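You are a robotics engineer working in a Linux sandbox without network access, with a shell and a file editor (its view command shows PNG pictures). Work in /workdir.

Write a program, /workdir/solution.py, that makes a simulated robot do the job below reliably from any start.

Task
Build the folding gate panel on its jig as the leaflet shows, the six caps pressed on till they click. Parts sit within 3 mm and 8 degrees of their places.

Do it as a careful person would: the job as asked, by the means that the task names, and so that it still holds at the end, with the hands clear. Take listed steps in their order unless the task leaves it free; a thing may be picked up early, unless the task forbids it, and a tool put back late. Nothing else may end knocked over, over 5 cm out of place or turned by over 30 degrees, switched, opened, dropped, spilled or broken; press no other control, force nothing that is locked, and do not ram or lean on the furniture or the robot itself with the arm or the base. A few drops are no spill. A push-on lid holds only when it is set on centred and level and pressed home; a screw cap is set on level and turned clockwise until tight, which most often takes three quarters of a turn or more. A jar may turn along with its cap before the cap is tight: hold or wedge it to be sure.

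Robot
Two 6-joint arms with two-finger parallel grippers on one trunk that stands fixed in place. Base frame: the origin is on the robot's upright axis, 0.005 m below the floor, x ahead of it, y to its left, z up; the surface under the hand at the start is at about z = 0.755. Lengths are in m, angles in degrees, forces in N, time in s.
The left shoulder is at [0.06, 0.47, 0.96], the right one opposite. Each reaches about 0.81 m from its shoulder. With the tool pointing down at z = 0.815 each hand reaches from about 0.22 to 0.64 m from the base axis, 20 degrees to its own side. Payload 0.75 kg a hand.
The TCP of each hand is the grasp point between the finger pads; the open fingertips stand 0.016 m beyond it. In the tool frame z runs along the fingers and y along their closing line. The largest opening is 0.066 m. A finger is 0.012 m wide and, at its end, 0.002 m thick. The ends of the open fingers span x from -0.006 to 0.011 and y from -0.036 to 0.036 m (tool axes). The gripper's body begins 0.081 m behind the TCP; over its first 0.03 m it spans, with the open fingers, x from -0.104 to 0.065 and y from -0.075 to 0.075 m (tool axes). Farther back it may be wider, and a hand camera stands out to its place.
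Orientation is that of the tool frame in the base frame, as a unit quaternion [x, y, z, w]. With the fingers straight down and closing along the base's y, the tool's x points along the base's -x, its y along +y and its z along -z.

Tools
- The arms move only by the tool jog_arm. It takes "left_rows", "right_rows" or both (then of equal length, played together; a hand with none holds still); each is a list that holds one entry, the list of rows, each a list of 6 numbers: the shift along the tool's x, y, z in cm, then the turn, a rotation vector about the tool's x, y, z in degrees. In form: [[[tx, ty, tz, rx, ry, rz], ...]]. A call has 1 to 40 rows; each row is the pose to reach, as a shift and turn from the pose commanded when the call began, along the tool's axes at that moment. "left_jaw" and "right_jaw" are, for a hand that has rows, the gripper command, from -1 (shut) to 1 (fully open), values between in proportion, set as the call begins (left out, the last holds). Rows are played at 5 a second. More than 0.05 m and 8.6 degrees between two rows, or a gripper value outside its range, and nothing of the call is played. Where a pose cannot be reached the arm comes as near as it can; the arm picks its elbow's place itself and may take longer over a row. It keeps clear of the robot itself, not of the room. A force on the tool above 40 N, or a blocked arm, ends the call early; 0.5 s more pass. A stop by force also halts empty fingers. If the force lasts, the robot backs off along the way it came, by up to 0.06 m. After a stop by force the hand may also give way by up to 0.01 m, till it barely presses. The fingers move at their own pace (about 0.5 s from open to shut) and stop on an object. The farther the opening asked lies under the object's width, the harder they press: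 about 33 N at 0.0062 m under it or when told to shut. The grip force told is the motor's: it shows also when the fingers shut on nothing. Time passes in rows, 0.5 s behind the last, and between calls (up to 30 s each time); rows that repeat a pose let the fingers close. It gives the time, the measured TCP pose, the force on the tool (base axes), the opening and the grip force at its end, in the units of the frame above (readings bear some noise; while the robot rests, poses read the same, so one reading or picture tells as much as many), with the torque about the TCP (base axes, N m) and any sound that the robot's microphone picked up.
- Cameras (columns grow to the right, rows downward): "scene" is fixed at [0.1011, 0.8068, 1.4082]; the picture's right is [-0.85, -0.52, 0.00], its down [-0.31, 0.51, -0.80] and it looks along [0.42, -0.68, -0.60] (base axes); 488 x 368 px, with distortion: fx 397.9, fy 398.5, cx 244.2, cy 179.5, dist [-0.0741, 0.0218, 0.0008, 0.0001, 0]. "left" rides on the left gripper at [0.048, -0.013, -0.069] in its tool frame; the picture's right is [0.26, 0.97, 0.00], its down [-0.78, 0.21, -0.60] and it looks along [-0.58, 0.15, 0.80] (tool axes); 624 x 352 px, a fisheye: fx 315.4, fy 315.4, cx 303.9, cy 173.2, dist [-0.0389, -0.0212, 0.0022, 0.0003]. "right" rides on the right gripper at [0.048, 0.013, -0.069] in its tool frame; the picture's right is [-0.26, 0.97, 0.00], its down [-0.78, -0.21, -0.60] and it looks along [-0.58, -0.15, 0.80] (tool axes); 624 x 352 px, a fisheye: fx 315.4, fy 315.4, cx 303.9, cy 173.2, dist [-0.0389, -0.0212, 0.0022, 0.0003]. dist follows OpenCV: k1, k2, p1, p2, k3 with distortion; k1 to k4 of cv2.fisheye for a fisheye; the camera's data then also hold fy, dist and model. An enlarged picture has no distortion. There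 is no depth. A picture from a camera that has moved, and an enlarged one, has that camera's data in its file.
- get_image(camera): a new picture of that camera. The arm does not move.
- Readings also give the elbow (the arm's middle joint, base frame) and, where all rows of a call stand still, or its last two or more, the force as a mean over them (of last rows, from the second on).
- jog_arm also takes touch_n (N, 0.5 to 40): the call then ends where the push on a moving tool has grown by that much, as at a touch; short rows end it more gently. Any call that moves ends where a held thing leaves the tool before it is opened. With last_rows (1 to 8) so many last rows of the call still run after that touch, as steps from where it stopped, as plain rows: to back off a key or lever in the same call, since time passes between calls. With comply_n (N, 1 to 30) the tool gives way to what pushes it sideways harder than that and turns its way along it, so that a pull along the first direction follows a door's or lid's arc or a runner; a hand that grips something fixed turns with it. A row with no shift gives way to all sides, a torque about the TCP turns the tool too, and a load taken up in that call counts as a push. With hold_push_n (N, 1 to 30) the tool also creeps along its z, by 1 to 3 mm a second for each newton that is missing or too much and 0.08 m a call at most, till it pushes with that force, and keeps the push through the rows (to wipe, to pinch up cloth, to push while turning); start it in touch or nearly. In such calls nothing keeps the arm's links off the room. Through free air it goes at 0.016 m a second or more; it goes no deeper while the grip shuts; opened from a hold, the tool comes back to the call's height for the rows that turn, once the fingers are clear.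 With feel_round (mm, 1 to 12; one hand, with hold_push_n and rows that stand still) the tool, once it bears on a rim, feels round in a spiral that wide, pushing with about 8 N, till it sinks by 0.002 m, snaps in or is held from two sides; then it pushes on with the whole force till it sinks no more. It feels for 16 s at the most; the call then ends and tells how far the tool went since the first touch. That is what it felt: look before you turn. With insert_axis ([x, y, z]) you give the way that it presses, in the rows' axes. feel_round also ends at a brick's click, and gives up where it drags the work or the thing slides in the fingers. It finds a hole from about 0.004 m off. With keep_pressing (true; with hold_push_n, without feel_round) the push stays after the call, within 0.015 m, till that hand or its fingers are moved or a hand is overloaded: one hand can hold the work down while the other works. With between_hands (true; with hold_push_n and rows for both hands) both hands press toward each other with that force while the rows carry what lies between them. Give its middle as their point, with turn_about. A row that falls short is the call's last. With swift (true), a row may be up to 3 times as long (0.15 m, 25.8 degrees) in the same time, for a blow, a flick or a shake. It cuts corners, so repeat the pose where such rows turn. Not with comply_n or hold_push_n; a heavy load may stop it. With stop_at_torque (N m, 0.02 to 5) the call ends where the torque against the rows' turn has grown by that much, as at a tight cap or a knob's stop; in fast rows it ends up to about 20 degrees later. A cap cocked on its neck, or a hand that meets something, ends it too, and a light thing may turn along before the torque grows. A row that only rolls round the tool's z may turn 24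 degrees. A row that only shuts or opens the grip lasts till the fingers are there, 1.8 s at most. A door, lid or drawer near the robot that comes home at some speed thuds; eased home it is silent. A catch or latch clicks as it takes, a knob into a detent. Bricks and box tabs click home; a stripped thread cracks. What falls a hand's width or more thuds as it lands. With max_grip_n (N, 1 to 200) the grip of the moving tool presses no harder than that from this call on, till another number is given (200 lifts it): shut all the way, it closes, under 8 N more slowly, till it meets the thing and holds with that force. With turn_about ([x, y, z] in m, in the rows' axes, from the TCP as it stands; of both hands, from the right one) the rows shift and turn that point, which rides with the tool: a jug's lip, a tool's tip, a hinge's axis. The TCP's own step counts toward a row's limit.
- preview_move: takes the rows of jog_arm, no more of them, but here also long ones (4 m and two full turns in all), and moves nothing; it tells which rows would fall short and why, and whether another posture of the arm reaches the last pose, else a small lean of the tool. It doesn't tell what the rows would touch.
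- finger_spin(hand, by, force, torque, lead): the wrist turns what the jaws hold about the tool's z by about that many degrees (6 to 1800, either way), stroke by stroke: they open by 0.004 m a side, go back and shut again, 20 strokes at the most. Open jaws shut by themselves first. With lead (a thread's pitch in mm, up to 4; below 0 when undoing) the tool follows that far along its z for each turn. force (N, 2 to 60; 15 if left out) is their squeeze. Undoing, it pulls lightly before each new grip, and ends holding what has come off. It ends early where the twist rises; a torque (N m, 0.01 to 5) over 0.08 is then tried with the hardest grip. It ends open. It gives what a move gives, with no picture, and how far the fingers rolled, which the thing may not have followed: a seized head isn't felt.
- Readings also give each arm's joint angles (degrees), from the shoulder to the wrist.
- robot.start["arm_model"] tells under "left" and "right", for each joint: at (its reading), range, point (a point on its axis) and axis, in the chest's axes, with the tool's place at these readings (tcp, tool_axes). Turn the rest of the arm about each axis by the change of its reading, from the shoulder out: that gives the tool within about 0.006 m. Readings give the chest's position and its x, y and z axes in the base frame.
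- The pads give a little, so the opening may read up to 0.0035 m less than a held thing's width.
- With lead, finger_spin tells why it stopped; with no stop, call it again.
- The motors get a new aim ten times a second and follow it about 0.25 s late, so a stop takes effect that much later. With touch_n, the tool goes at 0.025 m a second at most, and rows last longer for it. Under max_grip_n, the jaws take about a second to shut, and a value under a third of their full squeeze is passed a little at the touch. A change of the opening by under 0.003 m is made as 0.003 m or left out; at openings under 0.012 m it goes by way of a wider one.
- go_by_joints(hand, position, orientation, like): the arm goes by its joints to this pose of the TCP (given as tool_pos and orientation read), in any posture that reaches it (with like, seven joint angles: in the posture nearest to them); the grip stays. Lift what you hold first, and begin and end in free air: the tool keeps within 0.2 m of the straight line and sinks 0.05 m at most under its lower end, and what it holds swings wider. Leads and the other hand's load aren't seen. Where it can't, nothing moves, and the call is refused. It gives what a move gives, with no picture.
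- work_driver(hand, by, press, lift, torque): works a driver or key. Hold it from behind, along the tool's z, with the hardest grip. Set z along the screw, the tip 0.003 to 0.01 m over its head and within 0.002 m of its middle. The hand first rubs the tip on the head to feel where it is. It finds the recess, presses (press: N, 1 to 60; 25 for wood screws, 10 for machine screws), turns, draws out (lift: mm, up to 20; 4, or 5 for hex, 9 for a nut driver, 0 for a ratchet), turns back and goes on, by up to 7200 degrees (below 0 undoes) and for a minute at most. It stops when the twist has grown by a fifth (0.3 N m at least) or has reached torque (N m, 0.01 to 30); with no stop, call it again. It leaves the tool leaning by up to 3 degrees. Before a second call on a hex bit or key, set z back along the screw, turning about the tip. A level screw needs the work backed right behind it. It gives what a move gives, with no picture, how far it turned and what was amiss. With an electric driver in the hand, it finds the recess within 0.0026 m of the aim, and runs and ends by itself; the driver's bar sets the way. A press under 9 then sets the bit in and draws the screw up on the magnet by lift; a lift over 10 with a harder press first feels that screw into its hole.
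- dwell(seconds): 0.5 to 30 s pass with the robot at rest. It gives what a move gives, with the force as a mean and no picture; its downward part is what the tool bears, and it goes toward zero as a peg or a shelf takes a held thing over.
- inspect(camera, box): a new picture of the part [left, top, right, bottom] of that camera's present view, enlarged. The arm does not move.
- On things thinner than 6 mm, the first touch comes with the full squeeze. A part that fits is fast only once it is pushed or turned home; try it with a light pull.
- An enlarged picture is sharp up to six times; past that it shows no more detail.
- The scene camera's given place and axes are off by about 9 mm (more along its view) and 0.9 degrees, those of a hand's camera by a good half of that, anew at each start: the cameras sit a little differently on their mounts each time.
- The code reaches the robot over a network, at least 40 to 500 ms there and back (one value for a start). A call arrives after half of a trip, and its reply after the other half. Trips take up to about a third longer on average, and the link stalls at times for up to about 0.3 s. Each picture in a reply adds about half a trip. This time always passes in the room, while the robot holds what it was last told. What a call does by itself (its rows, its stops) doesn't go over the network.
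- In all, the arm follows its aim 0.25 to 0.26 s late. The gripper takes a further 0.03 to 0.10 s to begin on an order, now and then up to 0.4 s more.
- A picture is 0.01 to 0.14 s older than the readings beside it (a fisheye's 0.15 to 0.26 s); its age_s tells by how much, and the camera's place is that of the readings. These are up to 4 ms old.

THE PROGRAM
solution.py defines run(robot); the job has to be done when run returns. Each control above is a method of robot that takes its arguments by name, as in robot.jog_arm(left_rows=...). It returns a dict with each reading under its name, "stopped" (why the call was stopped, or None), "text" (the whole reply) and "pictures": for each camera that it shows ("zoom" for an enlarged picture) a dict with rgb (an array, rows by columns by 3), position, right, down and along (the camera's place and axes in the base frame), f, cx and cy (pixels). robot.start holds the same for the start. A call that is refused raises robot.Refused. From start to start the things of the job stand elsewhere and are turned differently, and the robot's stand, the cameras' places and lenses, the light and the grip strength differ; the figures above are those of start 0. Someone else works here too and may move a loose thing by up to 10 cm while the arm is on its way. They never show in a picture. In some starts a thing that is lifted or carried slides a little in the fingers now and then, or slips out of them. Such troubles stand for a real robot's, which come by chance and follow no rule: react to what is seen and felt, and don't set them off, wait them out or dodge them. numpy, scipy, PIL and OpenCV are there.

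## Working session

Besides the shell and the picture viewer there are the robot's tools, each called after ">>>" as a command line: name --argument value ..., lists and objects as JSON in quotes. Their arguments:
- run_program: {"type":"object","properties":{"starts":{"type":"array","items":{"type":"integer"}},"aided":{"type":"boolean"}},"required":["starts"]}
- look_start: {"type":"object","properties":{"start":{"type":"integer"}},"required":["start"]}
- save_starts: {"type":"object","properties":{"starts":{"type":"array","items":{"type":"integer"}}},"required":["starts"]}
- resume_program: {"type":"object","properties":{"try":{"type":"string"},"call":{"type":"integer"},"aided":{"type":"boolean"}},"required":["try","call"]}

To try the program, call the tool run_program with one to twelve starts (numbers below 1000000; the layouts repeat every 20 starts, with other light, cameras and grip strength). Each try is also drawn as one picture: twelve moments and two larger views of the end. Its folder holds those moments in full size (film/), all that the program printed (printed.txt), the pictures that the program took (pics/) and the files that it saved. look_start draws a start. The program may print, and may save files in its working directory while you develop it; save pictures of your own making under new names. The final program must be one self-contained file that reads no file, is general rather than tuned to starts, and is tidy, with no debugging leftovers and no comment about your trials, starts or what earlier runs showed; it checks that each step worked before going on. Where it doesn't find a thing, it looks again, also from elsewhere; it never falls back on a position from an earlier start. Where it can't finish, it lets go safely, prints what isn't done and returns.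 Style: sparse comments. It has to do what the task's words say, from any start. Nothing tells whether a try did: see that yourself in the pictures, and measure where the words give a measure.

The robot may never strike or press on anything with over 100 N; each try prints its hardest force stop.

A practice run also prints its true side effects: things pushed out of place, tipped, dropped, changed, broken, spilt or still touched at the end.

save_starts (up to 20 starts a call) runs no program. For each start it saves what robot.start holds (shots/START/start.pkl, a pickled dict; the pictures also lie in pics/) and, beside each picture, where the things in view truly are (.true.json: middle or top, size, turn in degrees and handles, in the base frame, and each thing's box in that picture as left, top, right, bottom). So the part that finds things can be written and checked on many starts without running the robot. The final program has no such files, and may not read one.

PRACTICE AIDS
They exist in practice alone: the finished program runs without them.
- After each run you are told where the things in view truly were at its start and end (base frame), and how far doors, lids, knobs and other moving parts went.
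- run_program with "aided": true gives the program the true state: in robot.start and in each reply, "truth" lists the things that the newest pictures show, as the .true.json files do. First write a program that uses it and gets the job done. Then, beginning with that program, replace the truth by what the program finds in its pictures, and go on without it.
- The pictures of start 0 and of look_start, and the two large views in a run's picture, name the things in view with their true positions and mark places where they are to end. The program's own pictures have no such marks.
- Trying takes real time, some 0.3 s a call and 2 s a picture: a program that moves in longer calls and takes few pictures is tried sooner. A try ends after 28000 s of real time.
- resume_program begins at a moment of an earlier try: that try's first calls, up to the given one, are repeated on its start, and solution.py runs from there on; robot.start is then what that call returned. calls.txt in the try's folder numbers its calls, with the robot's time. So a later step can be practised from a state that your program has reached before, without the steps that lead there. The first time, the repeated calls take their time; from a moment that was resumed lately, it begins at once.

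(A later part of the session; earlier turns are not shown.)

```bash
cd /workdir && cat src/a_geo.py src/b_vis.py
```

```text
"""Builds the folding gate panel on its jig. Lengths are in mm and angles in radians."""
import itertools

import cv2
import numpy as np
from numpy.linalg import inv, norm
from scipy.spatial import ConvexHull
from scipy.spatial.transform import Rotation

DEG = np.pi / 180


class Trouble(Exception):
    """A step did not work out."""


# ---------------------------------------------------------------- frames

def shift(x=0.0, y=0.0, z=0.0):
    p = np.stack(np.broadcast_arrays(x, y, z), -1)
    T = np.tile(np.eye(4), p.shape[:-1] + (1, 1))
    T[..., :3, 3] = p
    return T


def spin(axis, angle):
    i, j = {'x': (1, 2), 'y': (2, 0), 'z': (0, 1)}[axis]
    T = np.tile(np.eye(4), np.shape(angle) + (1, 1))
    T[..., i, i] = T[..., j, j] = np.cos(angle)
    T[..., j, i] = np.sin(angle)
    T[..., i, j] = -T[..., j, i]
    return T


def level(x, y, z, yaw=0.0):
    return shift(x, y, z) @ spin('z', yaw)


def yaw_of(T):
    return np.arctan2(T[..., 1, 0], T[..., 0, 0])


def twist(v):
    T = shift(*v[:3])
    T[:3, :3] = Rotation.from_rotvec(v[3:]).as_matrix()
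    return T


def untwist(T):
    return np.concatenate([T[..., :3, 3], Rotation.from_matrix(T[..., :3, :3]).as_rotvec()], -1)


def apply(T, points):
    points = np.asarray(points, float)
    moved = points @ np.swapaxes(T[..., :3, :3], -1, -2)
    return moved + (T[..., :3, 3] if points.ndim == 1 else T[..., None, :3, 3])


def wrap(angle, period=2 * np.pi):
    return (angle + period / 2) % period - period / 2


# ---------------------------------------------------------------- kinematics

SIDE = {'left': 1, 'right': -1}
SHOULDER = {hand: np.array([60.0, 470.0 * side, 960.0]) for hand, side in SIDE.items()}
UPPER_ARM, FOREARM = np.array([59.55, 0.0, 300.0]), 300.0
FLANGE = spin('y', 90 * DEG) @ shift(z=199.7)
JOINT_MIN = np.array([-100, -100, -68, -171, 12, -171]) * DEG
JOINT_MAX = np.array([100, 68, 84, 171, 122, 171]) * DEG


def forward(hand, q):
    return (shift(*SHOULDER[hand]) @ spin('z', q[..., 0]) @ spin('y', q[..., 1]) @ shift(*UPPER_ARM)
            @ spin('y', q[..., 2]) @ shift(FOREARM) @ spin('x', q[..., 3]) @ spin('y', q[..., 4])
            @ spin('x', q[..., 5]) @ FLANGE)


def backward(hand, T):
    """Joint angles for tool poses, NaN where out of reach."""
    wrist = T @ inv(FLANGE)
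    x, y, z = np.moveaxis(wrist[..., :3, 3] - SHOULDER[hand], -1, 0)
    out, upper = np.hypot(x, y), norm(UPPER_ARM)
    span = np.hypot(out, z)
    with np.errstate(invalid='ignore'):
        rise = np.arctan2(z, out) + np.arccos((upper ** 2 + span ** 2 - FOREARM ** 2) / (2 * upper * span))
    waist, shoulder = np.arctan2(y, x), np.arctan2(UPPER_ARM[2], UPPER_ARM[0]) - rise
    pitch = -np.arctan2(z - upper * np.sin(rise), out - upper * np.cos(rise))
    M = spin('y', -pitch) @ spin('z', -waist) @ wrist
    return np.stack([waist, shoulder, pitch - shoulder, np.arctan2(M[..., 1, 0], -M[..., 2, 0]),
                     np.arccos(np.clip(M[..., 0, 0], -1, 1)), np.arctan2(M[..., 0, 1], M[..., 0, 2])], -1)


def joint_room(q):
    return np.nan_to_num(np.minimum(q - JOINT_MIN, JOINT_MAX - q), nan=-1.0).min(-1)


def jacobian(function, x, step=1e-5):
    """Motion of a pose in its own axes for each variable."""
    back = inv(function(x))
    return np.stack([untwist(back @ function(x + d)) / step for d in np.eye(len(x)) * step], -1)


# ---------------------------------------------------------------- shapes

TABLE, WALNUT, PLY, GREEN, STEEL, ZINC, BRASS, BLACK, UNSEEN = range(9)
COLOURS = np.array([[150, 150, 150], [62, 43, 35], [120, 93, 62], [60, 128, 28], [90, 92, 100],
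                    [140, 150, 158], [110, 77, 20], [22, 23, 26], [0, 0, 0]], float)
GLARING = np.array([[150, 150, 150], [80, 58, 48], [120, 93, 62], [130, 185, 100], [170, 172, 178],
                    [140, 150, 158], [215, 185, 110], [45, 46, 52], [0, 0, 0]], float)
DECK, TRAY = 14.5, 10.5
PITCH, PIN_Y, PIN_TOP, HOLE_Y = 125.0, 85.0, 31.0, 105.4
POST_TOP, LAYER = 14.0, 4.0


class Solid:
    """A convex solid with optional upright holes."""

    def __init__(self, points, stuff, holes=(), traced=True):
        self.points, self.stuff, self.holes, self.traced = np.array(points, float), stuff, holes, traced
        hull = ConvexHull(self.points)
        self.planes, face = np.unique(hull.equations.round(5) + 0.0, axis=0, return_inverse=True)
        self.edges = np.array([[*np.delete(hull.simplices[a], k), face[a], face[b]] for a in range(len(face))
                               for k, b in enumerate(hull.neighbors[a]) if face[a] < face[b]])
        low, high = self.points.min(0), self.points.max(0)
        self.middle, self.radius = (low + high) / 2, norm(high - low) / 2
        self.rims = np.zeros((0, 2), int)
        for (x, y, r), z in itertools.product(holes, (low[2], high[2])):
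            index = len(self.points) + np.arange(24)
            self.rims = np.r_[self.rims, np.c_[index, np.roll(index, 1)]]
            self.points = np.r_[self.points, turned([(r, z)], x, y)]

    def hit(self, eye, rays):
        depth, middle = np.full(len(rays), np.inf), self.middle - eye
        near = np.flatnonzero((rays @ middle) ** 2 > middle @ middle - self.radius ** 2)
        if len(near):
            rays = rays[near]
            slope = rays @ self.planes[:, :3].T + 1e-12
            t = -(self.planes[:, :3] @ eye + self.planes[:, 3]) / slope
            enter, leave = np.where(slope < 0, t, 0).max(1), np.where(slope > 0, t, 1e4).min(1)
            solid = enter < leave
            for x, y, r in self.holes:
                solid &= np.maximum(*[norm(eye[:2] + rays[:, :2] * t[:, None] - [x, y], axis=1)
                                      for t in (enter, leave)]) > r
            depth[near[solid]] = enter[solid]
        return depth

    def outline(self, eye):
        facing = self.planes[:, :3] @ eye + self.planes[:, 3] > 0
        ends = np.r_[self.edges[facing[self.edges[:, 2]] != facing[self.edges[:, 3]], :2], self.rims]
        return self.points[ends[:, 0]], self.points[ends[:, 1]]


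def turned(profile, x=0.0, y=0.0):
    return [[x + r * np.cos(a), y + r * np.sin(a), z] for r, z in profile for a in np.arange(24) * 15 * DEG]


def block(x0, x1, y0, y1, z0, z1, bevel=0.0):
    corners = itertools.product(((x0, 1), (x1, -1)), ((y0, 1), (y1, -1)), ((z0, 1), (z1, -1)))
    return [np.array(c)[:, 0] + bevel * np.array(c)[:, 1] * keep for c in corners for keep in 1 - np.eye(3)]


def jig_solids():
    solids = [Solid(block(-150, 150, -125, 125, 0, DECK, 2.8), WALNUT)]
    wall = ((0, DECK), (5.8, DECK), (5.8, 21), (1.8, 21), (0, 18.2))
    for x, end in itertools.product((-PITCH, 0, PITCH), (-1, 1)):
        solids.append(Solid([[x + a, end * (111.1 + b), z] for a in (-14.8, 14.8) for b, z in wall], STEEL))
        solids += [Solid([[x + side * (9 + b), end * y, z] for y in (85.2, 111.1) for b, z in wall], STEEL)
                   for side in (-1, 1)]
    return solids


def slat_solid(*holes):
    rim = [(8, 0), (8, LAYER)]
    return Solid(turned(rim, y=-HOLE_Y) + turned(rim, y=HOLE_Y), ZINC, [(0, y, 3.64) for y in holes])


SHAPES = {
    'jig': jig_solids(),
    'post tray': [Solid(block(-109.6, 109.6, -125, 125, 0, TRAY, 1), PLY)]
    + [Solid(turned([(6, TRAY), (6, 20)], 75, y), PLY, traced=False) for y in (-90, -30, 30, 90)],
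    'slat tray': [Solid(block(-115, 115, -125, 125, 0, TRAY, 1), PLY)]
    + [Solid(block(-108, 48, y - 5, y + 5, TRAY, 20.5), PLY, traced=False) for y in (-60, 60)],
    'post': [Solid(block(-8, 8, -110, 110, 0, POST_TOP, 0.7), GREEN)]
    + [Solid(turned([(3, POST_TOP), (3, PIN_TOP - 1), (2.1, PIN_TOP)], y=y), STEEL) for y in (-PIN_Y, PIN_Y)],
    'riveted slat': [slat_solid(-HOLE_Y, HOLE_Y), Solid(turned([(2.9, LAYER), (2.9, 8.7), (1.75, 10)]), BRASS)],
    'plain slat': [slat_solid(-HOLE_Y, 0, HOLE_Y)],
    'spacer': [Solid(turned([(7.8, 0), (8.2, 0.4), (8.2, 3.6), (7.8, LAYER)]), BRASS, [(0, 0, 3.6)])],
    'cap': [Solid(turned([(7.65, 0), (7.65, 10.7), (5.7, 14)]), BLACK)],
}

# Sections of a finger: z, least and most x, inner and outer y beyond half the opening.
FINGER = np.array([[16, -1.85, 8.1, -0.15, 1.6], [-12, -11.7, 13.5, 2.5, 14], [-39, -21.5, 20.5, 5, 26],
                   [-52, -28, 29.5, 6.1, 30], [-81, -28, 29.5, 8, 30]])
PALM = [block(-38, 30, -75, 75, -130, -81), block(30, 65, -30, 30, -110, -73),
        [[x, y, z] for y in (-22, 22) for x, z in ((-38, -88), (-104, -99), (-115, -122), (-38, -150))],
        block(-35, 35, -35, 35, -230, -130)]


def finger_piece(sections, side, opening, grow=0.0):
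    return [[x, side * (opening / 2 + y), z + grow] for z, x0, x1, y0, y1 in sections
            for x in (x0 - grow, x1 + grow) for y in (y0 - grow / 3, y1 + grow)]


def hand_solids(opening, traced=False):
    solids = [Solid(points, UNSEEN, traced=False) for points in (PALM[0], PALM[2])]
    for side in (-1, 1):
        solids.append(Solid(finger_piece(FINGER[:2], side, opening), BLACK) if traced else
                      Solid(finger_piece(FINGER[:2], side, opening, 0.8), UNSEEN, traced=False))
        solids += [Solid(finger_piece(sections, side, opening, 1.5), UNSEEN, traced=False)
                   for sections in (FINGER[1:3], FINGER[2:])]
    return solids


class Body:
    """A thing in the map. The columns of `doubt` are the motions, in its own axes, that a picture may correct."""

    def __init__(self, kind, pose, solids=None):
        self.kind, self.pose, self.solids = kind, pose, solids or SHAPES[kind]
        self.doubt = np.zeros((6, 0))
        self.rides = False
        self.slot = None
        self.failures = self.rested = 0
        self.edges, self.match = 0, 0.0

    @property
    def place(self):
        return self.pose[:3, 3]

    def loosen(self, across, upward=0.0):
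        turn = 0.0 if self.kind in ('spacer', 'cap') else 0.01
        spread = np.array([across, across, upward, upward * turn, 0, across * turn])
        self.doubt = np.diag(spread)[:, spread > 0]
        return self


# ---------------------------------------------------------------- vision

WIDE, MEDIUM, NARROW = [0, 0, 624, 352], [60, 0, 548, 352], [128, 0, 480, 346]


def tint(rgb):
    total = rgb.sum(-1) + 24
    return np.stack([1.3 * (rgb[..., 0] - rgb[..., 1]) / total, (rgb[..., 1] - rgb[..., 2]) / total,
                     0.09 * np.log(total)], -1)


def white_of(rgb):
    """The colour of the table top: the bright, pale part of the picture."""
    pixels = rgb[::4, ::4].reshape(-1, 3).astype(float)
    pale = pixels[(np.ptp(pixels, axis=1) < 0.25 * pixels.max(1)) & (pixels.max(1) > 60)]
    if len(pale) < 100:
        return COLOURS[TABLE]
    return np.median(pale[pale.sum(1) >= np.percentile(pale.sum(1), 30)], axis=0)


class View:
    """An enlarged, and so undistorted, picture of a hand camera."""

    def __init__(self, picture, white):
        self.f, self.centre = picture['f'], np.array([picture['cx'], picture['cy']]) - 0.5
        self.image = cv2.GaussianBlur((picture['rgb'] * (COLOURS[TABLE] / white)).astype(np.float32), (0, 0), 0.7)
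        self.size = np.array(self.image.shape[1::-1])

    def pixels(self, points):
        return points[..., :2] / np.maximum(points[..., 2:], 1e-3) * self.f + self.centre

    def rays(self, pixels):
        rays = np.c_[(pixels - self.centre) / self.f, np.ones(len(pixels))]
        return rays / norm(rays, axis=1)[:, None]

    def shows(self, pixels):
        return ((pixels > 4) & (pixels < self.size - 5)).all(-1)

    def colours(self, pixels):
        pixels = np.clip(pixels, -1e4, 1e4).astype(np.float32)
        return cv2.remap(self.image, pixels[..., 0], pixels[..., 1], cv2.INTER_LINEAR,
                         borderMode=cv2.BORDER_REPLICATE)


def cast(bodies, camera, rays):
    """Depth, stuff and body index that each ray meets first."""
    depth, stuff, owner = np.full(len(rays), 1e4), np.full(len(rays), TABLE), np.full(len(rays), -1)
    for index, body in enumerate(bodies):
        seen = inv(body.pose) @ camera
        local = rays @ seen[:3, :3].T
        for solid in body.solids:
            t = solid.hit(seen[:3, 3], local)
            first = t < depth
            depth[first], stuff[first], owner[first] = t[first], solid.stuff, index
    return depth, stuff, owner


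def outline_points(bodies, camera, view):
    """Points along all outlines. Columns: place, direction, body index, stuff, weight."""
    rows = [np.zeros((0, 9))]
    for index, body in enumerate(bodies):
        seen = inv(camera) @ body.pose
        eye = inv(seen)[:3, 3]
        for solid in body.solids:
            if not solid.traced:
                continue
            a, b = solid.outline(eye)
            if not len(a):
                continue
            # Upright metal faces mirror what lies around them, so their lower edges say little.
            mirrored = (np.minimum(a[:, 2], b[:, 2]) < solid.middle[2]) & (solid.stuff in (STEEL, BRASS))
            a, b = apply(seen, a), apply(seen, b)
            length = norm(b - a, axis=1) * view.f / np.maximum((a[:, 2] + b[:, 2]) / 2, 60) + 1e-9
            run = np.r_[0, np.cumsum(length)]
            gap = np.clip(run[-1] / 50, 3, 9)
            at = np.arange(gap / 2, run[-1], gap)
            k = np.searchsorted(run, at) - 1
            along = b[k] - a[k]
            rows.append(np.c_[a[k] + along * ((at - run[k]) / length[k])[:, None], along,
                              np.tile([index, solid.stuff], (len(k), 1)), np.where(mirrored[k], 0.2, 1.0)])
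    rows = np.concatenate(rows)
    return rows[(rows[:, 2] > 15) & view.shows(view.pixels(rows[:, :3]))]


class Edges:
    """The visible outline points of the map in one view, with the picture's edges across each."""

    def __init__(self, bodies, camera, view, reach, traced):
        rows = outline_points(bodies[:traced], camera, view)
        pixels, distance = view.pixels(rows[:, :3]), norm(rows[:, :3], axis=1)
        along = view.pixels(rows[:, :3] + 1e-3 * rows[:, 3:6]) - pixels
        normal = along[:, ::-1] * [1, -1] / (norm(along, axis=1)[:, None] + 1e-12)
        both = view.rays(np.r_[pixels - 0.7 * normal, pixels + 0.7 * normal])
        depth, stuff, owner = [x.reshape(2, -1) for x in cast(bodies, camera, both)]
        own = (owner == rows[:, 6]) & (stuff == rows[:, 7]) & (abs(depth - distance) < 20)
        normal[own[1]] *= -1
        behind = np.where(own[1], stuff[0], stuff[1])
        keep = ((own[0] ^ own[1]) & (behind != rows[:, 7]) & (behind != UNSEEN)
                & (np.where(own[1], depth[0], depth[1]) > distance - 2))
        self.view, self.pixels, self.normal = view, pixels[keep], normal[keep]
        self.points, self.owner, self.weight = rows[keep, :3], rows[keep, 6].astype(int), rows[keep, 8]
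        if keep.any():
            self.reach = max(3.0, reach * view.f / np.median(self.points[:, 2]))
            self.search(rows[keep, 7].astype(int), behind[keep])

    def search(self, stuff, behind):
        step = max(1.0, self.reach / 20)
        count = np.ceil(self.reach / step) + 3
        offsets = np.arange(-count, count + 1) * step
        line = self.pixels[:, None] + self.normal[:, None] * offsets[:, None]
        beside = (self.normal[:, ::-1] * [1.5, -1.5])[:, None]
        colours = sum(self.view.colours(line + k * beside) for k in (-1, 0, 1)) / 3
        sharp = norm(colours[:, 2:] - colours[:, :-2], axis=-1)
        a, b, c = sharp[:, 1:-3], sharp[:, 2:-2], sharp[:, 3:-1]
        peak = (b >= a) & (b > c)
        self.offsets = offsets[3:-3] + step * np.where(peak, 0.5 * (a - c) / np.minimum(a - 2 * b + c, -1e-6), 0)
        tints = tint(colours)

        def score(inside):
            contrast = tint(COLOURS[behind]) - tint(inside)
            g = (tints * (contrast / np.maximum((contrast ** 2).sum(1), 0.04 ** 2)[:, None])[:, None]).sum(-1)
            broad, fine = (g[:, 6:] + g[:, 5:-1] - g[:, 1:-5] - g[:, :-6]) / 2, g[:, 4:-2] - g[:, 2:-4]
            return np.where(peak & (broad > 0.25), np.sqrt(np.clip(broad, 0, 1.2) * np.clip(fine, 0, 1)), 0)
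        self.scores = np.maximum(score(COLOURS[stuff]), 0.7 * score(GLARING[stuff]))

    def linearise(self, bodies, camera, camera_doubt):
        """Sets how far each point moves across its edge for each doubt of the camera and the bodies."""
        P = self.points
        g = np.c_[self.normal, -(self.normal * P[:, :2]).sum(1) / P[:, 2]] * self.view.f / P[:, 2:]
        still = ~np.array([body.rides for body in bodies])[self.owner]
        columns = [-(np.c_[g, np.cross(P, g)] * still[:, None]) @ camera_doubt]
        for index, body in enumerate(bodies):
            mine, back = self.owner == index, inv(body.pose) @ camera
            local = g[mine] @ back[:3, :3].T
            columns.append(np.zeros((len(P), body.doubt.shape[1])))
            columns[-1][mine] = np.c_[local, np.cross(apply(back, P[mine]), local)] @ body.doubt
        self.slopes = np.hstack(columns)

    def choose(self, change, spread):
        miss = self.offsets - (self.slopes @ change)[:, None]
        weights = self.scores * np.exp(-miss ** 2 / (2 * spread ** 2))
        best = np.arange(len(miss)), weights.argmax(1)
        self.found = (weights[best] > 0.1) & (abs(miss[best]) < 1.5)
        return self.offsets[best], weights[best] * self.weight / spread ** 2


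def fit(bodies, camera, camera_doubt, views, reach, traced=None):
    """Moves the camera and the bodies, within their doubts, till the outlines lie on the pictures' edges."""
    first_camera, first_poses = camera, [body.pose for body in bodies]
    ends = np.cumsum([camera_doubt.shape[1]] + [body.doubt.shape[1] for body in bodies])
    state, sets = np.zeros(ends[-1]), []
    for radius in np.geomspace(reach, 1.2, max(2, int(np.ceil(np.log(reach / 1.2) / np.log(2.3))) + 1)):
        sets = [e for e in (Edges(bodies, camera, view, radius, traced) for view in views) if len(e.points)]
        for edges in sets:
            edges.linearise(bodies, camera, camera_doubt)
        change = np.zeros(len(state))
        for share in (0.6, 0.42, 0.3, 0.21, 0.15, 0.12):
            information, pull = np.eye(len(state)), -state
            for edges in sets:
                offset, weight = edges.choose(change, max(edges.reach * share, 1.0))
                information = information + edges.slopes.T @ (edges.slopes * weight[:, None])
                pull = pull + edges.slopes.T @ (weight * offset)
            change = np.linalg.solve(information, pull)
        state = state + change
        camera = first_camera @ twist(camera_doubt @ state[:ends[0]])
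        for body, pose, part in zip(bodies, first_poses, np.split(state, ends)[1:]):
            body.pose = (camera @ inv(first_camera) if body.rides else np.eye(4)) @ pose @ twist(body.doubt @ part)
    for index, body in enumerate(bodies[:traced]):
        body.edges = sum(e.weight[e.owner == index].sum() for e in sets)
        body.match = sum(e.weight[(e.owner == index) & e.found].sum() for e in sets) / max(body.edges, 1)
    DEV.fitted(sets)  # DEV
    return camera


def likeness(rgb, stuffs):
    """How likely each pixel is to show one of these stuffs."""
    known = tint(np.r_[COLOURS[:UNSEEN], GLARING[:UNSEEN]]).astype(np.float32)
    miss = (((tint(rgb)[..., None, :] - known) / np.float32([0.03, 0.03, 0.04])) ** 2).sum(-1)
    odds = (1 + miss / 4) ** -4
    return odds[..., np.isin(np.arange(len(known)) % UNSEEN, stuffs)].sum(-1) / odds.sum(-1)


def spot(kind, view, camera, cover, z, centre, span, count, elsewhere=()):
    """The likeliest poses for a thing at height z, by its colour and shape in the picture as seen from above."""
    solid = SHAPES[kind][0]
    stuffs = {PLY: (PLY, GREEN, BRASS, WALNUT), ZINC: (ZINC, TABLE)}.get(solid.stuff, (solid.stuff,))
    width, length, top = np.ptp(solid.points, axis=0)
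    cell = 5.0 if width > 50 else 1.5 if length > 50 else 1.0
    line = np.arange(-span, span, cell)
    grid = np.stack(np.broadcast_arrays(centre[0] + line, centre[1] + line[:, None], z + top), -1)
    pixels = view.pixels(apply(inv(camera), grid))
    coarse = np.stack(np.meshgrid(*[np.arange(2, n, 4) for n in view.size]), -1)
    hidden = (cast(cover, camera, view.rays(coarse.reshape(-1, 2)))[2] >= 0).reshape(coarse.shape[:2])
    column, row = np.moveaxis(np.clip(pixels // 4, 0, view.size // 4 - 1).astype(int), -1, 0)
    alike = likeness(view.colours(pixels), stuffs)
    if solid.stuff == PLY:
        alike = cv2.morphologyEx(alike, cv2.MORPH_CLOSE, np.ones((7, 7)))
    evidence = (2 * alike - 1) * (view.shows(pixels) & ~hidden[row, column])
    for body in elsewhere:
        evidence[(abs(apply(inv(body.pose), grid)[..., :2]) < body.solids[0].points.max(0)[:2]).all(-1)] = -1
    half = int(solid.radius / cell) + 5
    found = []
    for yaw in np.arange(0, 180, 5 if width > 50 else 3 if length > 50 else 180) * DEG:
        corners = (apply(spin('z', yaw), solid.points)[:, :2] / cell + half).round().astype(np.int32)
        inside = cv2.fillConvexPoly(np.zeros((2 * half + 1,) * 2, np.float32), cv2.convexHull(corners), 1)
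        around = cv2.dilate(inside, cv2.getStructuringElement(cv2.MORPH_ELLIPSE, (9, 9))) - inside
        score = cv2.filter2D(evidence.astype(np.float32), -1, (inside / inside.sum() - around / around.sum()) / 2,
                             borderType=cv2.BORDER_CONSTANT)
        peaks = (score == cv2.dilate(score, np.ones((11, 11)))) & (score > 0.15)
        found += [(s, level(x, y, z, yaw)) for s, (x, y, _) in zip(score[peaks], grid[peaks])]
    poses = []
    for _, pose in sorted(found, key=lambda f: -f[0]):
        steps = [inv(other) @ pose for other in poses]
        if not any((abs(s[:2, 3]) < [0.7 * width, 0.7 * length]).all() and abs(wrap(yaw_of(s), np.pi)) < 30 * DEG
                   for s in steps):
            poses.append(pose)
            if len(poses) == count:
                break
    return poses
```

```bash
cd /workdir && cat src/c_arm.py src/d_map.py
```

```text
# ---------------------------------------------------------------- arms

class Calibration:
    """Learns from the looks how the true tool poses follow from the joint readings."""

    # The map's place, then for each arm: joint offsets, sag, the shoulder's place and the tool's pose.
    SPREAD = np.r_[15, 15, 12, 2 * DEG, np.tile(np.r_[np.array([2.5, 2.5, 2.5, 4, 2.5, 2.5]) * DEG, [0.6 * DEG] * 4,
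                                                       [2.0] * 6, [0.6 * DEG] * 3], 2)]
    NOISE = np.r_[[1.5] * 3, [0.3 * DEG] * 3]

    def __init__(self):
        self.values, self.covariance = np.zeros(len(self.SPREAD)), np.eye(len(self.SPREAD))
        self.looks = {hand: [] for hand in SIDE}

    def terms(self, hand, values=None):
        v = self.SPREAD * (self.values if values is None else values)
        own = v[4:].reshape(2, -1)[list(SIDE).index(hand)]
        base = level(*(v[:3] + own[10:13] + [450, 0, 0]), v[3]) @ shift(-450.0)

        def bend(q):
            pitch = q[..., 1] + q[..., 2]
            load = [0 * pitch, 0.6 * (np.sin(q[..., 1] + 0.2) + np.cos(pitch)), np.cos(pitch),
                    np.sin(q[..., 3]) * np.sin(q[..., 4]) * np.cos(pitch),
                    np.cos(pitch + q[..., 4] * np.cos(q[..., 3])), 0 * pitch]
            return own[:6] + np.stack(load, -1) * np.r_[0, own[6:10], 0]
        return base, bend, twist(own[13:])

    def tool(self, hand, q, values=None):
        base, bend, tip = self.terms(hand, values)
        return base @ forward(hand, q + bend(q)) @ tip

    def joints(self, hand, tool):
        base, bend, tip = self.terms(hand)
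        q = backward(hand, inv(base) @ tool @ inv(tip))
        return q - bend(q - bend(q - bend(q)))

    def learn(self, hand, q, tool, trust=1.0):
        looks = [look for look in self.looks[hand] if abs(look[0] - q).max() > 3 * DEG]
        self.looks[hand] = looks + [(q, tool, trust)]
        data = {h: [np.array(c) for c in zip(*looks)] for h, looks in self.looks.items() if looks}

        def misses(values):
            return np.concatenate([untwist(inv(tools) @ self.tool(h, qs, values)) * trusts[:, None] / self.NOISE
                                   for h, (qs, tools, trusts) in data.items()]).ravel()
        for robust in (0, 0, 1):
            miss = misses(self.values)
            J = np.stack([misses(self.values + d) - miss for d in np.eye(len(self.values)) * 1e-4], -1) / 1e-4
            weight = 1 / (1 + robust * (miss / 2.5) ** 2)
            self.covariance = inv(np.eye(len(self.values)) + J.T @ (J * weight[:, None]))
            self.values = self.values - self.covariance @ (self.values + J.T @ (weight * miss))


class Slack:
    """Friction lets each joint rest anywhere in a band around its command. This tracks the ends of the bands."""

    USUAL = np.array([[-0.19, 0.33, 0.05, -0.13, -0.16, -0.15], [0.19, 1.85, 0.85, 0.13, 0.16, 0.15]]) * DEG

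    def __init__(self):
        self.band = self.USUAL.copy()
        width = np.ptp(self.USUAL, axis=0)[:, None, None]
        self.covariance = (0.07 * width) ** 2 * np.array([[1, -1], [-1, 1]]) + (0.1 * DEG) ** 2

    def observe(self, lag, moved, turned_tool):
        self.covariance += (0.01 * DEG + 0.01 * abs(moved).max()) ** 2 * np.eye(2)
        self.covariance += turned_tool * (np.array([0.06, 0.1, 0.15, 0.25, 0.2, 0.3])[:, None, None] * DEG) ** 2
        for j, P in enumerate(self.covariance):
            if abs(moved[j]) > 0.06 * DEG:
                end = int(moved[j] < 0)
            elif not self.band[0, j] < lag[j] < self.band[1, j]:
                end = int(lag[j] > self.band[0, j])
            else:
                continue
            gain = P[end] / (P[end, end] + (0.04 * DEG) ** 2)
            self.band[:, j] += gain * (lag[j] - self.band[end, j])
            P -= np.outer(gain, P[end])

    def samples(self):
        draws = np.random.default_rng(0).normal(size=(8, 6, 2))
        return self.band + np.einsum('jab,njb->naj', np.linalg.cholesky(self.covariance), np.r_[draws, -draws])


class Arm:
    def __init__(self, robot, hand, calibration):
        self.robot, self.hand, self.calibration = robot, hand, calibration
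        self.correction = np.eye(4)
        self.slack = Slack()
        self.white = self.seen_at = self.held = self.hold = None
        self.read(robot.start)
        self.command = self.q - self.slack.band.mean(0)
        self.jaw = self.opening
        picture = robot.get_image(camera=hand)['pictures'][hand]
        camera = shift(*np.multiply(picture['position'], 1000))
        camera[:3, :3] = Rotation.from_matrix(np.c_[picture['right'], picture['down'], picture['along']]).as_matrix()
        self.mount = inv(forward(hand, self.q)) @ camera

    def read(self, reply):
        """Merges the joint and pose readings, which are both rounded."""
        j, s = reply[self.hand + '_joint angles'], -SIDE[self.hand]
        q = np.array([s * j[0], j[1], j[3] - 90, s * j[4], j[5], s * j[6]]) * DEG
        pose = shift(*np.multiply(reply[self.hand + '_tool_pos'], 1000))
        pose[:3, :3] = Rotation.from_quat(reply[self.hand + '_orientation']).as_matrix()
        weight = np.r_[[10.0] * 3, [1400.0] * 3]
        A = np.r_[jacobian(lambda x: forward(self.hand, x), q) * weight[:, None], 2000 * np.eye(6)]
        b = np.r_[untwist(inv(forward(self.hand, q)) @ pose) * weight, np.zeros(6)]
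        self.q = q + np.linalg.lstsq(A, b, rcond=None)[0]
        self.opening = 1000 * reply[self.hand + '_gripper_width']
        self.reply = reply

    def pose(self, q=None):
        return self.correction @ self.calibration.tool(self.hand, self.q if q is None else q)

    def joints(self, tool):
        return self.calibration.joints(self.hand, inv(self.correction) @ tool)

    def camera_doubt(self):
        """A square root of the covariance of the camera's pose."""
        known = self.calibration
        J = jacobian(lambda v: known.tool(self.hand, self.q, v) @ self.mount, known.values, 1e-4)
        moved = 1.0 if self.seen_at is None else np.clip(abs(self.q - self.seen_at).max() / (25 * DEG), 0.3, 1)
        return moved * np.linalg.cholesky(J @ known.covariance @ J.T + np.diag(known.NOISE ** 2))

    def found_at(self, camera, trust):
        tool = camera @ inv(self.mount)
        self.calibration.learn(self.hand, self.q, tool, trust)
        self.correction, self.seen_at = tool @ inv(self.calibration.tool(self.hand, self.q)), self.q

    def views(self, *boxes):
        pictures = [self.robot.inspect(camera=self.hand, box=box)['pictures']['zoom'] for box in boxes]
        if self.white is None:
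            self.white = white_of(pictures[-1]['rgb'])
        return [View(picture, self.white) for picture in pictures]

    def swing(self, q):
        """Goes through free air by the joints."""
        command = q - np.where(q > self.q, *Slack.USUAL)
        aim, (a, b, c, d, e, f), s = forward(self.hand, command), command / DEG, -SIDE[self.hand]
        try:
            reply = self.robot.go_by_joints(hand=self.hand, position=(aim[:3, 3] / 1000).tolist(),
                                            orientation=Rotation.from_matrix(aim[:3, :3]).as_quat().tolist(),
                                            like=[s * a, b, 0.0, c + 90, s * d, e, s * f])
        except self.robot.Refused as refusal:
            raise Trouble(f'the {self.hand} arm cannot get there: {refusal}') from None
        self.slack = Slack()
        self.arrive(reply, command, free=False)

    def jog(self, aims, **options):
        """Plays commanded poses as rows."""
        rows = untwist(inv(forward(self.hand, self.command)) @ aims) * np.r_[[0.1] * 3, [1 / DEG] * 3]
        reply = self.robot.jog_arm(**{self.hand + '_rows': [rows.round(5).tolist()],
                                      self.hand + '_jaw': float(np.clip(self.jaw / 33 - 1, -1, 1))}, **options)
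        return reply, backward(self.hand, aims[-1])

    def arrive(self, reply, command, free=True, turned_tool=False):
        before = self.q
        self.read(reply)
        self.command = command
        if reply['stopped']:
            self.slack = Slack()
            self.command = self.q - self.slack.band.mean(0)
            raise Trouble(f'the {self.hand} arm was stopped: {reply["stopped"]}')
        if free:
            self.slack.observe(self.q - command, self.q - before, turned_tool)

    def glide(self, goal, step=20.0, free=True):
        """Moves the tool in a straight line, taking up the slack of each joint first."""
        start = self.pose()
        way = untwist(inv(start) @ goal)
        count = int(np.clip(np.ceil(max(norm(way[:3]) / step, norm(way[3:]) / (5 * DEG))), 1, 38))
        path = self.joints(np.array([start @ twist(way * k / count) for k in range(count + 1)]))
        if joint_room(path[1:]).min() < -4 * DEG:
            raise Trouble(f'the {self.hand} arm cannot reach there')
        lag, commands = self.q - self.command, []
        for a, b in zip(path, path[1:]):
            lag = np.where(abs(b - a) < 0.03 * DEG, lag, np.where(b > a, *self.slack.band))
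            commands += [b - lag] if commands else [a - lag, b - lag]
        self.arrive(*self.jog(forward(self.hand, np.array(commands))), free, turned_tool=True)

    def misses(self, goal, points):
        return apply(self.pose(), points) - apply(goal, points)

    def best_shift(self, goal, points, upward=0.4):
        """The shift of the command that brings some tool points nearest to their goal, and how near."""
        weight = np.array([1, 1, upward])
        miss = (self.misses(goal, points) * weight).ravel()
        moved = apply(self.pose(self.q + 1e-5 * np.eye(6)), points) - apply(self.pose(), points)
        slopes = (moved * weight).reshape(6, -1) / 1e-5
        turns = inv(jacobian(lambda x: forward(self.hand, x), self.command))[:, :3]
        per_joint = inv(turns[:3])
        wanted = -np.linalg.lstsq(slopes.T @ turns @ per_joint, miss, rcond=None)[0]

        def cost(changes, bands):
            low, high = np.moveaxis(bands + self.command - self.q, 1, 0)
            change = (changes @ (turns @ per_joint).T)[:, None]
            return ((miss + np.clip(0, change + low, change + high) @ slopes) ** 2).sum(-1).mean(-1)
        lattice = np.stack(np.meshgrid(*[np.linspace(-1, 1, 41)] * 3), -1).reshape(-1, 3)
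        band = self.slack.band[:, :3]
        changes = (wanted + (self.q - self.command)[:3] - band.mean(0)
                   + lattice * (0.9 * np.ptp(band, axis=0) + 0.1 * DEG))
        plain = cost(changes, self.slack.band[None])
        few = np.argsort(plain)[:3000]
        total = 2 * plain[few] + cost(changes[few], self.slack.samples()) + 0.1 * norm(changes[few] / DEG, axis=1)
        best = few[total.argmin()]
        return per_joint @ changes[best], np.sqrt(plain[best] / len(points))

    def nudge(self, by, free=True):
        shifts = np.linspace(0, by, 2 + int(norm(by) / 8))[1:]
        self.arrive(*self.jog(forward(self.hand, self.command) @ shift(*shifts.T)), free)

    def settle(self, goal, points, within, height=1.5, tries=10):
        """Corrects till the points are that near their goal. Plain shifts are more exact than moves that turn."""
        nudges = 0
        for _ in range(tries):
            miss = self.misses(goal, points)
            DEV.event('settle', miss=miss)  # DEV
            if norm(miss[:, :2], axis=1).max() < within and abs(miss[:, 2].mean()) < height:
                return True
            by, left = self.best_shift(goal, points, min(0.4, within / height))
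            if left < 0.85 * within and nudges < 3:
                DEV.event('nudge', left=left)  # DEV
                self.nudge(by)
                nudges += 1
            else:
                DEV.event('glide')  # DEV
                self.glide(goal)
                nudges = 0
            within *= 1.04
        return False

    def set_jaw(self, opening, rows=3, **options):
        self.jaw = opening
        self.arrive(*self.jog(forward(self.hand, np.tile(self.command, (rows, 1))), **options), free=False)


def tool_pose(x, y, z, heading, tilt):
    """A tool pose with the camera's side toward `heading` and the fingers leaning that way by `tilt`."""
    return level(x, y, z, heading) @ spin('x', np.pi) @ spin('y', tilt)


# ---------------------------------------------------------------- the bench

TABLE_Z = 755.0
TRAYS = ('post tray', 'slat tray')
PARTS = {'post': 3, 'riveted slat': 2, 'plain slat': 2, 'spacer': 4, 'cap': 6}


def family(kind):
    return kind.split()[-1]


class Relief:
    """Heights of some bodies on a 1 mm grid."""

    CORNER = np.array([-200.0, -1300.0])

    def __init__(self, bodies, margin=0):
        self.grid = np.full((1300, 2600), TABLE_Z, np.float32)
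        clouds = [apply(body.pose, solid.points) for body in bodies for solid in body.solids]
        for cloud in sorted(clouds, key=lambda c: c[:, 2].max()):
            corners = (cloud[:, :2] - self.CORNER)[:, ::-1].round().astype(np.int32)
            cv2.fillConvexPoly(self.grid, cv2.convexHull(np.ascontiguousarray(corners)), cloud[:, 2].max())
        if margin:
            self.grid = cv2.dilate(self.grid, cv2.getStructuringElement(cv2.MORPH_ELLIPSE, (2 * margin + 1,) * 2))

    def under(self, points):
        cells = np.clip((points[..., :2] - self.CORNER).round(), 0, np.subtract(self.grid.shape, 1)).astype(int)
        return self.grid[cells[..., 0], cells[..., 1]]


class Bench:
    """The map of the things on the table, and the two arms that look at them."""

    def __init__(self, robot):
        calibration = Calibration()
        self.arms = [Arm(robot, hand, calibration) for hand in SIDE]
        self.bodies, self.jig = [], None
        self.parked = set()

    def all(self, *kinds):
        return [body for body in self.bodies if body.kind in kinds or family(body.kind) in kinds]

    def nearest_arm(self, place):
        return min(self.arms, key=lambda arm: norm(SHOULDER[arm.hand][:2] - place[:2]))

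    def park(self, arm):
        if arm not in self.parked:
            self.rise(arm)
            arm.swing(backward(arm.hand, tool_pose(320, 450 * SIDE[arm.hand], 1090, np.pi, 0)))
            self.parked.add(arm)

    def rise(self, arm, height=110.0):
        """Lifts the tool straight up, and draws it in where the arm is too short for that."""
        tool = arm.pose()
        lift = TABLE_Z + height - tool[2, 3]
        inward = (SHOULDER[arm.hand] - tool[:3, 3])[:2]
        if lift > 15:
            goals = shift(*(np.arange(0, 80, 10)[:, None] * inward / norm(inward)).T, lift) @ tool
            room = joint_room(arm.joints(goals))
            arm.glide(goals[np.minimum(room, 0).argmax()])

    def travel(self, arm, tool):
        """Takes one arm to a pose above the table, with the other out of its way."""
        for other in self.arms:
            if other is not arm:
                self.park(other)
        self.parked.discard(arm)
        q = arm.joints(tool)
        if joint_room(q) < -4 * DEG:
            raise Trouble(f'the {arm.hand} arm cannot reach there')
        self.rise(arm, min(110.0, tool[2, 3] - TABLE_Z))
        for stop in route(arm, q):
            arm.swing(stop)

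    def hover(self, arm, place, height, turn=0.0):
        """Puts the camera where it looks down on a place, which it sees best just ahead of the fingers."""
        outward = place[:2] - SHOULDER[arm.hand][:2]
        bearing = np.arctan2(outward[1], outward[0])
        aside, back = [g.ravel() for g in np.meshgrid(np.arange(-90, 91, 10) * DEG, np.arange(0.25 * height, 500, 20))]
        heading = bearing + aside
        tools = tool_pose(place[0] - back * np.cos(heading), place[1] - back * np.sin(heading),
                          TABLE_Z + height - 85, heading, 35 * DEG)
        q = arm.joints(tools)
        cost = (back / 50 + abs(aside - turn) + 0.3 * abs(q - arm.q).max(1) + 100 * (joint_room(q) < 0)
                + (intrusion(self, tools[:, None, :3, 3], 60) if self.jig else 0))
        self.travel(arm, tools[np.nanargmin(cost)])

    def hand(self, arm, traced=False):
        hand = Body('hand', arm.pose(), hand_solids(arm.opening, traced))
        hand.rides = not traced
        return hand

    def look(self, arm, reach=0.0, views=None):
        """Corrects the arm's pose, the map and the hold on a part by new pictures. Tells whether they fit the map."""
        views = views or arm.views(WIDE, NARROW)
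        camera, doubt = arm.pose() @ arm.mount, arm.camera_doubt()
        if arm.held:
            arm.held.pose = arm.pose() @ arm.hold
        height = max(camera[2, 3] - TABLE_Z, 100)
        reach = max(reach, 3, 1.5 * norm([doubt[0] + height * doubt[4], doubt[1] - height * doubt[3]]))
        before = [body.pose for body in self.bodies]
        for body in self.bodies:
            if body is not self.jig and not body.doubt.size and norm(body.place - camera[:3, 3]) < 120 + 1.5 * height:
                body.loosen(0.7)
        for wider in (1, 3):
            found = fit(self.bodies + [self.hand(arm)], camera, doubt * wider, views, reach * wider)
            fixed = [body for body in self.bodies if not body.rides]
            edges, matched = sum(b.edges for b in fixed), sum(b.edges * b.match for b in fixed)
            good = matched > max(20, 0.45 * edges)
            if good:
                arm.found_at(found, min(1.0, matched / 200))
                if arm.held:
                    arm.hold = inv(arm.pose()) @ arm.held.pose
            for body, pose in zip(self.bodies, before):
                if not good or (body.match < 0.35 and not body.rides):
                    body.pose = pose
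            DEV.looked(arm, self, 'look', arm.hand[0], 'reach %.0f match %.0f/%.0f' % (reach, matched, edges), 'cam', untwist(inv(camera) @ found) / [1, 1, 1, DEG, DEG, DEG])  # DEV
            if good:
                break
        for body in self.bodies:
            body.doubt = np.zeros((6, 0))
        return good

    def get_bearings(self, arm):
        """Finds the open fingers and the jig in the camera of an arm whose pose is only roughly known."""
        arm.set_jaw(66.0, rows=1)
        side = SIDE[arm.hand]
        places = [self.jig.place] * 3 if self.jig else [[470, 60 * side], [470, 480 * side], [250, 850 * side]]
        for place, turn in zip(places, (0.6 * side, 0.0, -0.6 * side)):
            self.hover(arm, np.array(place, float), 400, turn)
            views = arm.views(WIDE, NARROW, MEDIUM)
            hand = self.hand(arm, traced=True)
            camera = fit([hand], hand.pose @ arm.mount, np.diag([4, 4, 4, 0.004, 0.004, 0.004]), views[1:2], 12)
            DEV.say('fingers', hand.match, hand.edges, untwist(inv(arm.mount) @ inv(hand.pose) @ camera)[:3], arm.white)  # DEV
            if hand.match < 0.6:
                continue
            arm.mount = inv(hand.pose) @ camera
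            trials = []
            for pose in spot('jig', views[0], camera, [hand], TABLE_Z, camera[:2, 3], 550, 4):
                jig = Body('jig', pose).loosen(30)
                found = fit([jig, self.hand(arm)], camera, arm.camera_doubt(), views[1:], 45)
                trials.append((jig.match * (jig.edges > 150), jig, found))
            DEV.say('jig', [(round(j.match, 2), round(j.edges)) for _, j, _ in trials])  # DEV
            match, jig, found = max(trials, key=lambda t: t[0], default=(0, None, None))
            if match > 0.6:
                if not self.jig:
                    self.jig = jig.loosen(0)
                    self.bodies.append(jig)
                turns = [self.jig.pose @ spin('z', a) @ inv(jig.pose) for a in (0, np.pi)]
                arm.found_at(min(turns, key=lambda T: abs(yaw_of(T))) @ found, 0.5)
                self.look(arm, views=views[1:])
                self.discover_trays(arm, views[::2])
                return True
        return False

    def ready(self, arm):
        if arm.seen_at is None and not self.get_bearings(arm):
            raise Trouble(f'the {arm.hand} camera does not find the jig')

    def try_out(self, arm, views, kinds, poses, reach):
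        """The body, of those kinds and near those poses, that fits the pictures best, if any fits."""
        trials = []
        for kind, pose in itertools.product(kinds, poses):
            body = Body(kind, pose).loosen(reach)
            near = [b for b in self.bodies if not b.rides
                    and norm(b.place - body.place) < b.solids[0].radius + body.solids[0].radius + 20]
            fit([body, self.hand(arm)] + near, arm.pose() @ arm.mount, np.zeros((6, 0)), views, reach, traced=1)
            trials.append(body)
        body = max(trials, key=lambda b: b.match - 5 / (b.edges + 10))
        DEV.event('try', kind=body.kind, pose=body.pose, all=[(round(b.match, 2), round(b.edges)) for b in trials])  # DEV
        return body if body.match > 0.55 and body.edges > 25 else None

    def resting(self, kind, pose, relief):
        footprint = apply(pose, SHAPES[kind][0].points.max(0) * [0.5, 0.9, 0] * np.linspace(-1, 1, 41)[:, None])
        return shift(z=relief.under(footprint).max() - pose[2, 3]) @ pose

    def discover_trays(self, arm, views):
        camera, view = arm.pose() @ arm.mount, views[0]
        face = np.dstack([*np.mgrid[-110:110:4, -110:110:4], np.full((55, 55), 20)])
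        for pose in spot('post tray', view, camera, [self.hand(arm)], TABLE_Z, camera[:2, 3],
                         1.6 * (camera[2, 3] - TABLE_Z), 4, self.all('jig', 'tray')):
            green = likeness(view.colours(view.pixels(apply(inv(camera) @ pose, face))), [GREEN]).mean()
            kinds = [kind for kind in TRAYS if not self.all(kind)
                     and (self.all('post') or (green > 0.04) == (kind == 'post tray'))]
            if kinds and all(norm(b.place - pose[:3, 3]) > 190 for b in self.all('jig', 'tray')):
                tray = self.try_out(arm, views, kinds, [pose, pose @ spin('z', 90 * DEG)], 25)
                if tray and tray.match > 0.7 and tray.edges > 60 and self.visible(arm, view, tray) > 0.6:
                    self.bodies.append(tray.loosen(0))

    def visible(self, arm, view, body):
        """The share of a body's top that is in the picture and not behind the hand."""
        camera = arm.pose() @ arm.mount
        grid = np.array(list(itertools.product(np.linspace(-1, 1, 7), np.linspace(-1, 1, 7), [1])))
        pixels = view.pixels(apply(inv(camera) @ body.pose, grid * body.solids[0].points.max(0)))
        return np.mean(view.shows(pixels) & (cast([self.hand(arm)], camera, view.rays(pixels))[2] < 0))

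    def discover(self, arm, views):
        """Adds to the map what the pictures show and it still lacks."""
        camera = arm.pose() @ arm.mount
        eye, hand = camera[:3, 3], self.hand(arm)
        height = eye[2] - TABLE_Z
        if len(self.all('tray')) < 2:
            self.discover_trays(arm, views)
        for kinds, tray, z in ((['post'], 0, TRAY), (['plain slat', 'riveted slat'], 1, 20.5), (['spacer'], 0, 20.0),
                               (['cap'], 1, TRAY)):
            relief = Relief([b for b in self.bodies if not b.rides])
            if not self.lacking(*kinds) or not self.all(TRAYS[tray]):
                continue
            for pose in spot(kinds[0], views[0], camera, [hand], TABLE_Z + z, eye, 1.25 * height, 10):
                if not self.lacking(*kinds) or self.taken(kinds[0], pose):
                    continue
                rest = self.resting(kinds[0], pose, relief)[2, 3]
                on_tray = (abs(apply(inv(self.all(TRAYS[tray])[0].pose), pose[:3, 3])[:2]) < 105).all()
                drops = {round(pose[2, 3] - rest)} | ({0} if on_tray else set())
                ray = pose[:3, 3] + [0, 0, SHAPES[kinds[0]][0].middle[2]] - eye
                body = self.try_out(arm, views, self.lacking(*kinds),
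                                    [shift(*(-ray / ray[2] * drop)) @ pose for drop in drops], 7)
                if body and not self.taken(body.kind, body.pose):
                    self.bodies.append(body.loosen(0))
                    if not self.lacking(*kinds):
                        self.orient_tray(arm, views, body.kind)

    def orient_tray(self, arm, views, kind):
        """A tray's outline is much the same every way round, but its bars lie lengthways and off its middle."""
        bars = self.all(family(kind))
        for tray in self.all(family(kind) + ' tray'):
            row = level(*np.mean([b.place[:2] for b in bars], axis=0), TABLE_Z, yaw_of(bars[0].pose))
            self.bodies.remove(tray)
            poses = [row @ spin('z', angle) @ shift(31.5) for angle in (0, np.pi)]
            self.bodies.append((self.try_out(arm, views, [tray.kind], poses, 8) or tray).loosen(0))

    def taken(self, kind, pose):
        """Whether a mapped part is already there."""
        for body in self.all(*PARTS):
            size = body.solids[0].points.max(0)[:2] + 4
            if ((abs(apply(inv(body.pose), pose[:3, 3])[:2]) < size).all() and not body.rides
                    and (body.slot is None or family(body.kind) == family(kind))):
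                return True
        return False

    def lacking(self, *kinds):
        return [kind for kind in kinds or PARTS if len(self.all(kind)) < PARTS[kind]]

    def inspect(self, place, height=230.0, turn=0.0):
        arm = self.nearest_arm(place)
        self.ready(arm)
        self.hover(arm, place, height, turn)
        if arm.jaw < 66:
            arm.set_jaw(66.0, rows=1)
        views = arm.views(MEDIUM, NARROW)
        for tray in self.all('tray'):
            tray.loosen(4)
        if self.look(arm, 8, views):
            self.discover(arm, views)

    def survey(self):
        for arm in self.arms:
            self.park(arm)
        if not any(self.get_bearings(arm) for arm in self.arms[::-1]):
            raise Trouble('the jig is not to be seen')
        bearing = np.arctan2(*self.jig.place[1::-1])
        for angle in (90, -90, 130, -130, 50, -50):
            if len(self.all('tray')) < 2:
                self.inspect(apply(level(*self.jig.place, bearing + angle * DEG), [280, 0, 0]), 360)
        if len(self.all('tray')) < 2:
            raise Trouble('a tray is not to be seen')
        for offset, turn in (((0, 0), 0), ((-70, 0), 0.7), ((0, -90), -0.7), ((0, 90), 0.7), ((70, 0), -0.7),
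                             ((-150, -90), 0), ((-150, 90), 0)):
            for tray, kinds in (('slat tray', ('plain slat', 'riveted slat', 'cap')), ('post tray', ('post', 'spacer'))):
                if self.lacking(*kinds):
                    self.inspect(self.all(tray)[0].place[:2] + offset, turn=turn)
        if self.lacking():
            raise Trouble('not all are to be seen of: ' + ', '.join(self.lacking()))


def intrusion(bench, points, margin=0.0):
    """How far each set of points reaches past the back of the jig, where the leaflet stands."""
    ahead = np.r_[bench.jig.place[:2] / norm(bench.jig.place[:2]), 0]
    back = (apply(bench.jig.pose, bench.jig.solids[0].points) @ ahead).max()
    depth = points @ ahead - back - 25 + margin - 0.2 * (points[..., 2] - TABLE_Z)
    return np.maximum(0, np.minimum(depth, 330 - abs(points @ [-ahead[1], ahead[0], 0]))).max(-1)


def route(arm, goal):
    """Stops for a move by the joints: over the top where the hand or its load would otherwise swing low."""
    reach = np.r_[np.concatenate(PALM), [[0, 0, 16]]]
    if arm.held:
        reach = np.r_[reach, apply(arm.hold, arm.held.solids[0].points)]
    path = np.linspace(arm.q, goal, 25)
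    lowest = apply(arm.pose(path), reach)[..., 2].min(1)
    if lowest.min() > min(lowest[[0, -1]].min() - 10, TABLE_Z + 110):
        return [goal]
    stops = np.array([arm.q, goal])
    stops[:, 1:3] = np.array([0.0, 5.0]) * DEG
    stops = np.array([upright(arm, q, like) for q, like in zip(stops, (arm.q, goal))])
    return [*stops, goal]


def upright(arm, q, like):
    """The joints that keep the wrist's place of one posture and the tool's orientation of another."""
    wrist = forward(arm.hand, like) @ inv(FLANGE)
    wrist[:3, 3] = (forward(arm.hand, q) @ inv(FLANGE))[:3, 3]
    return np.clip(backward(arm.hand, wrist @ FLANGE), JOINT_MIN, JOINT_MAX)
```

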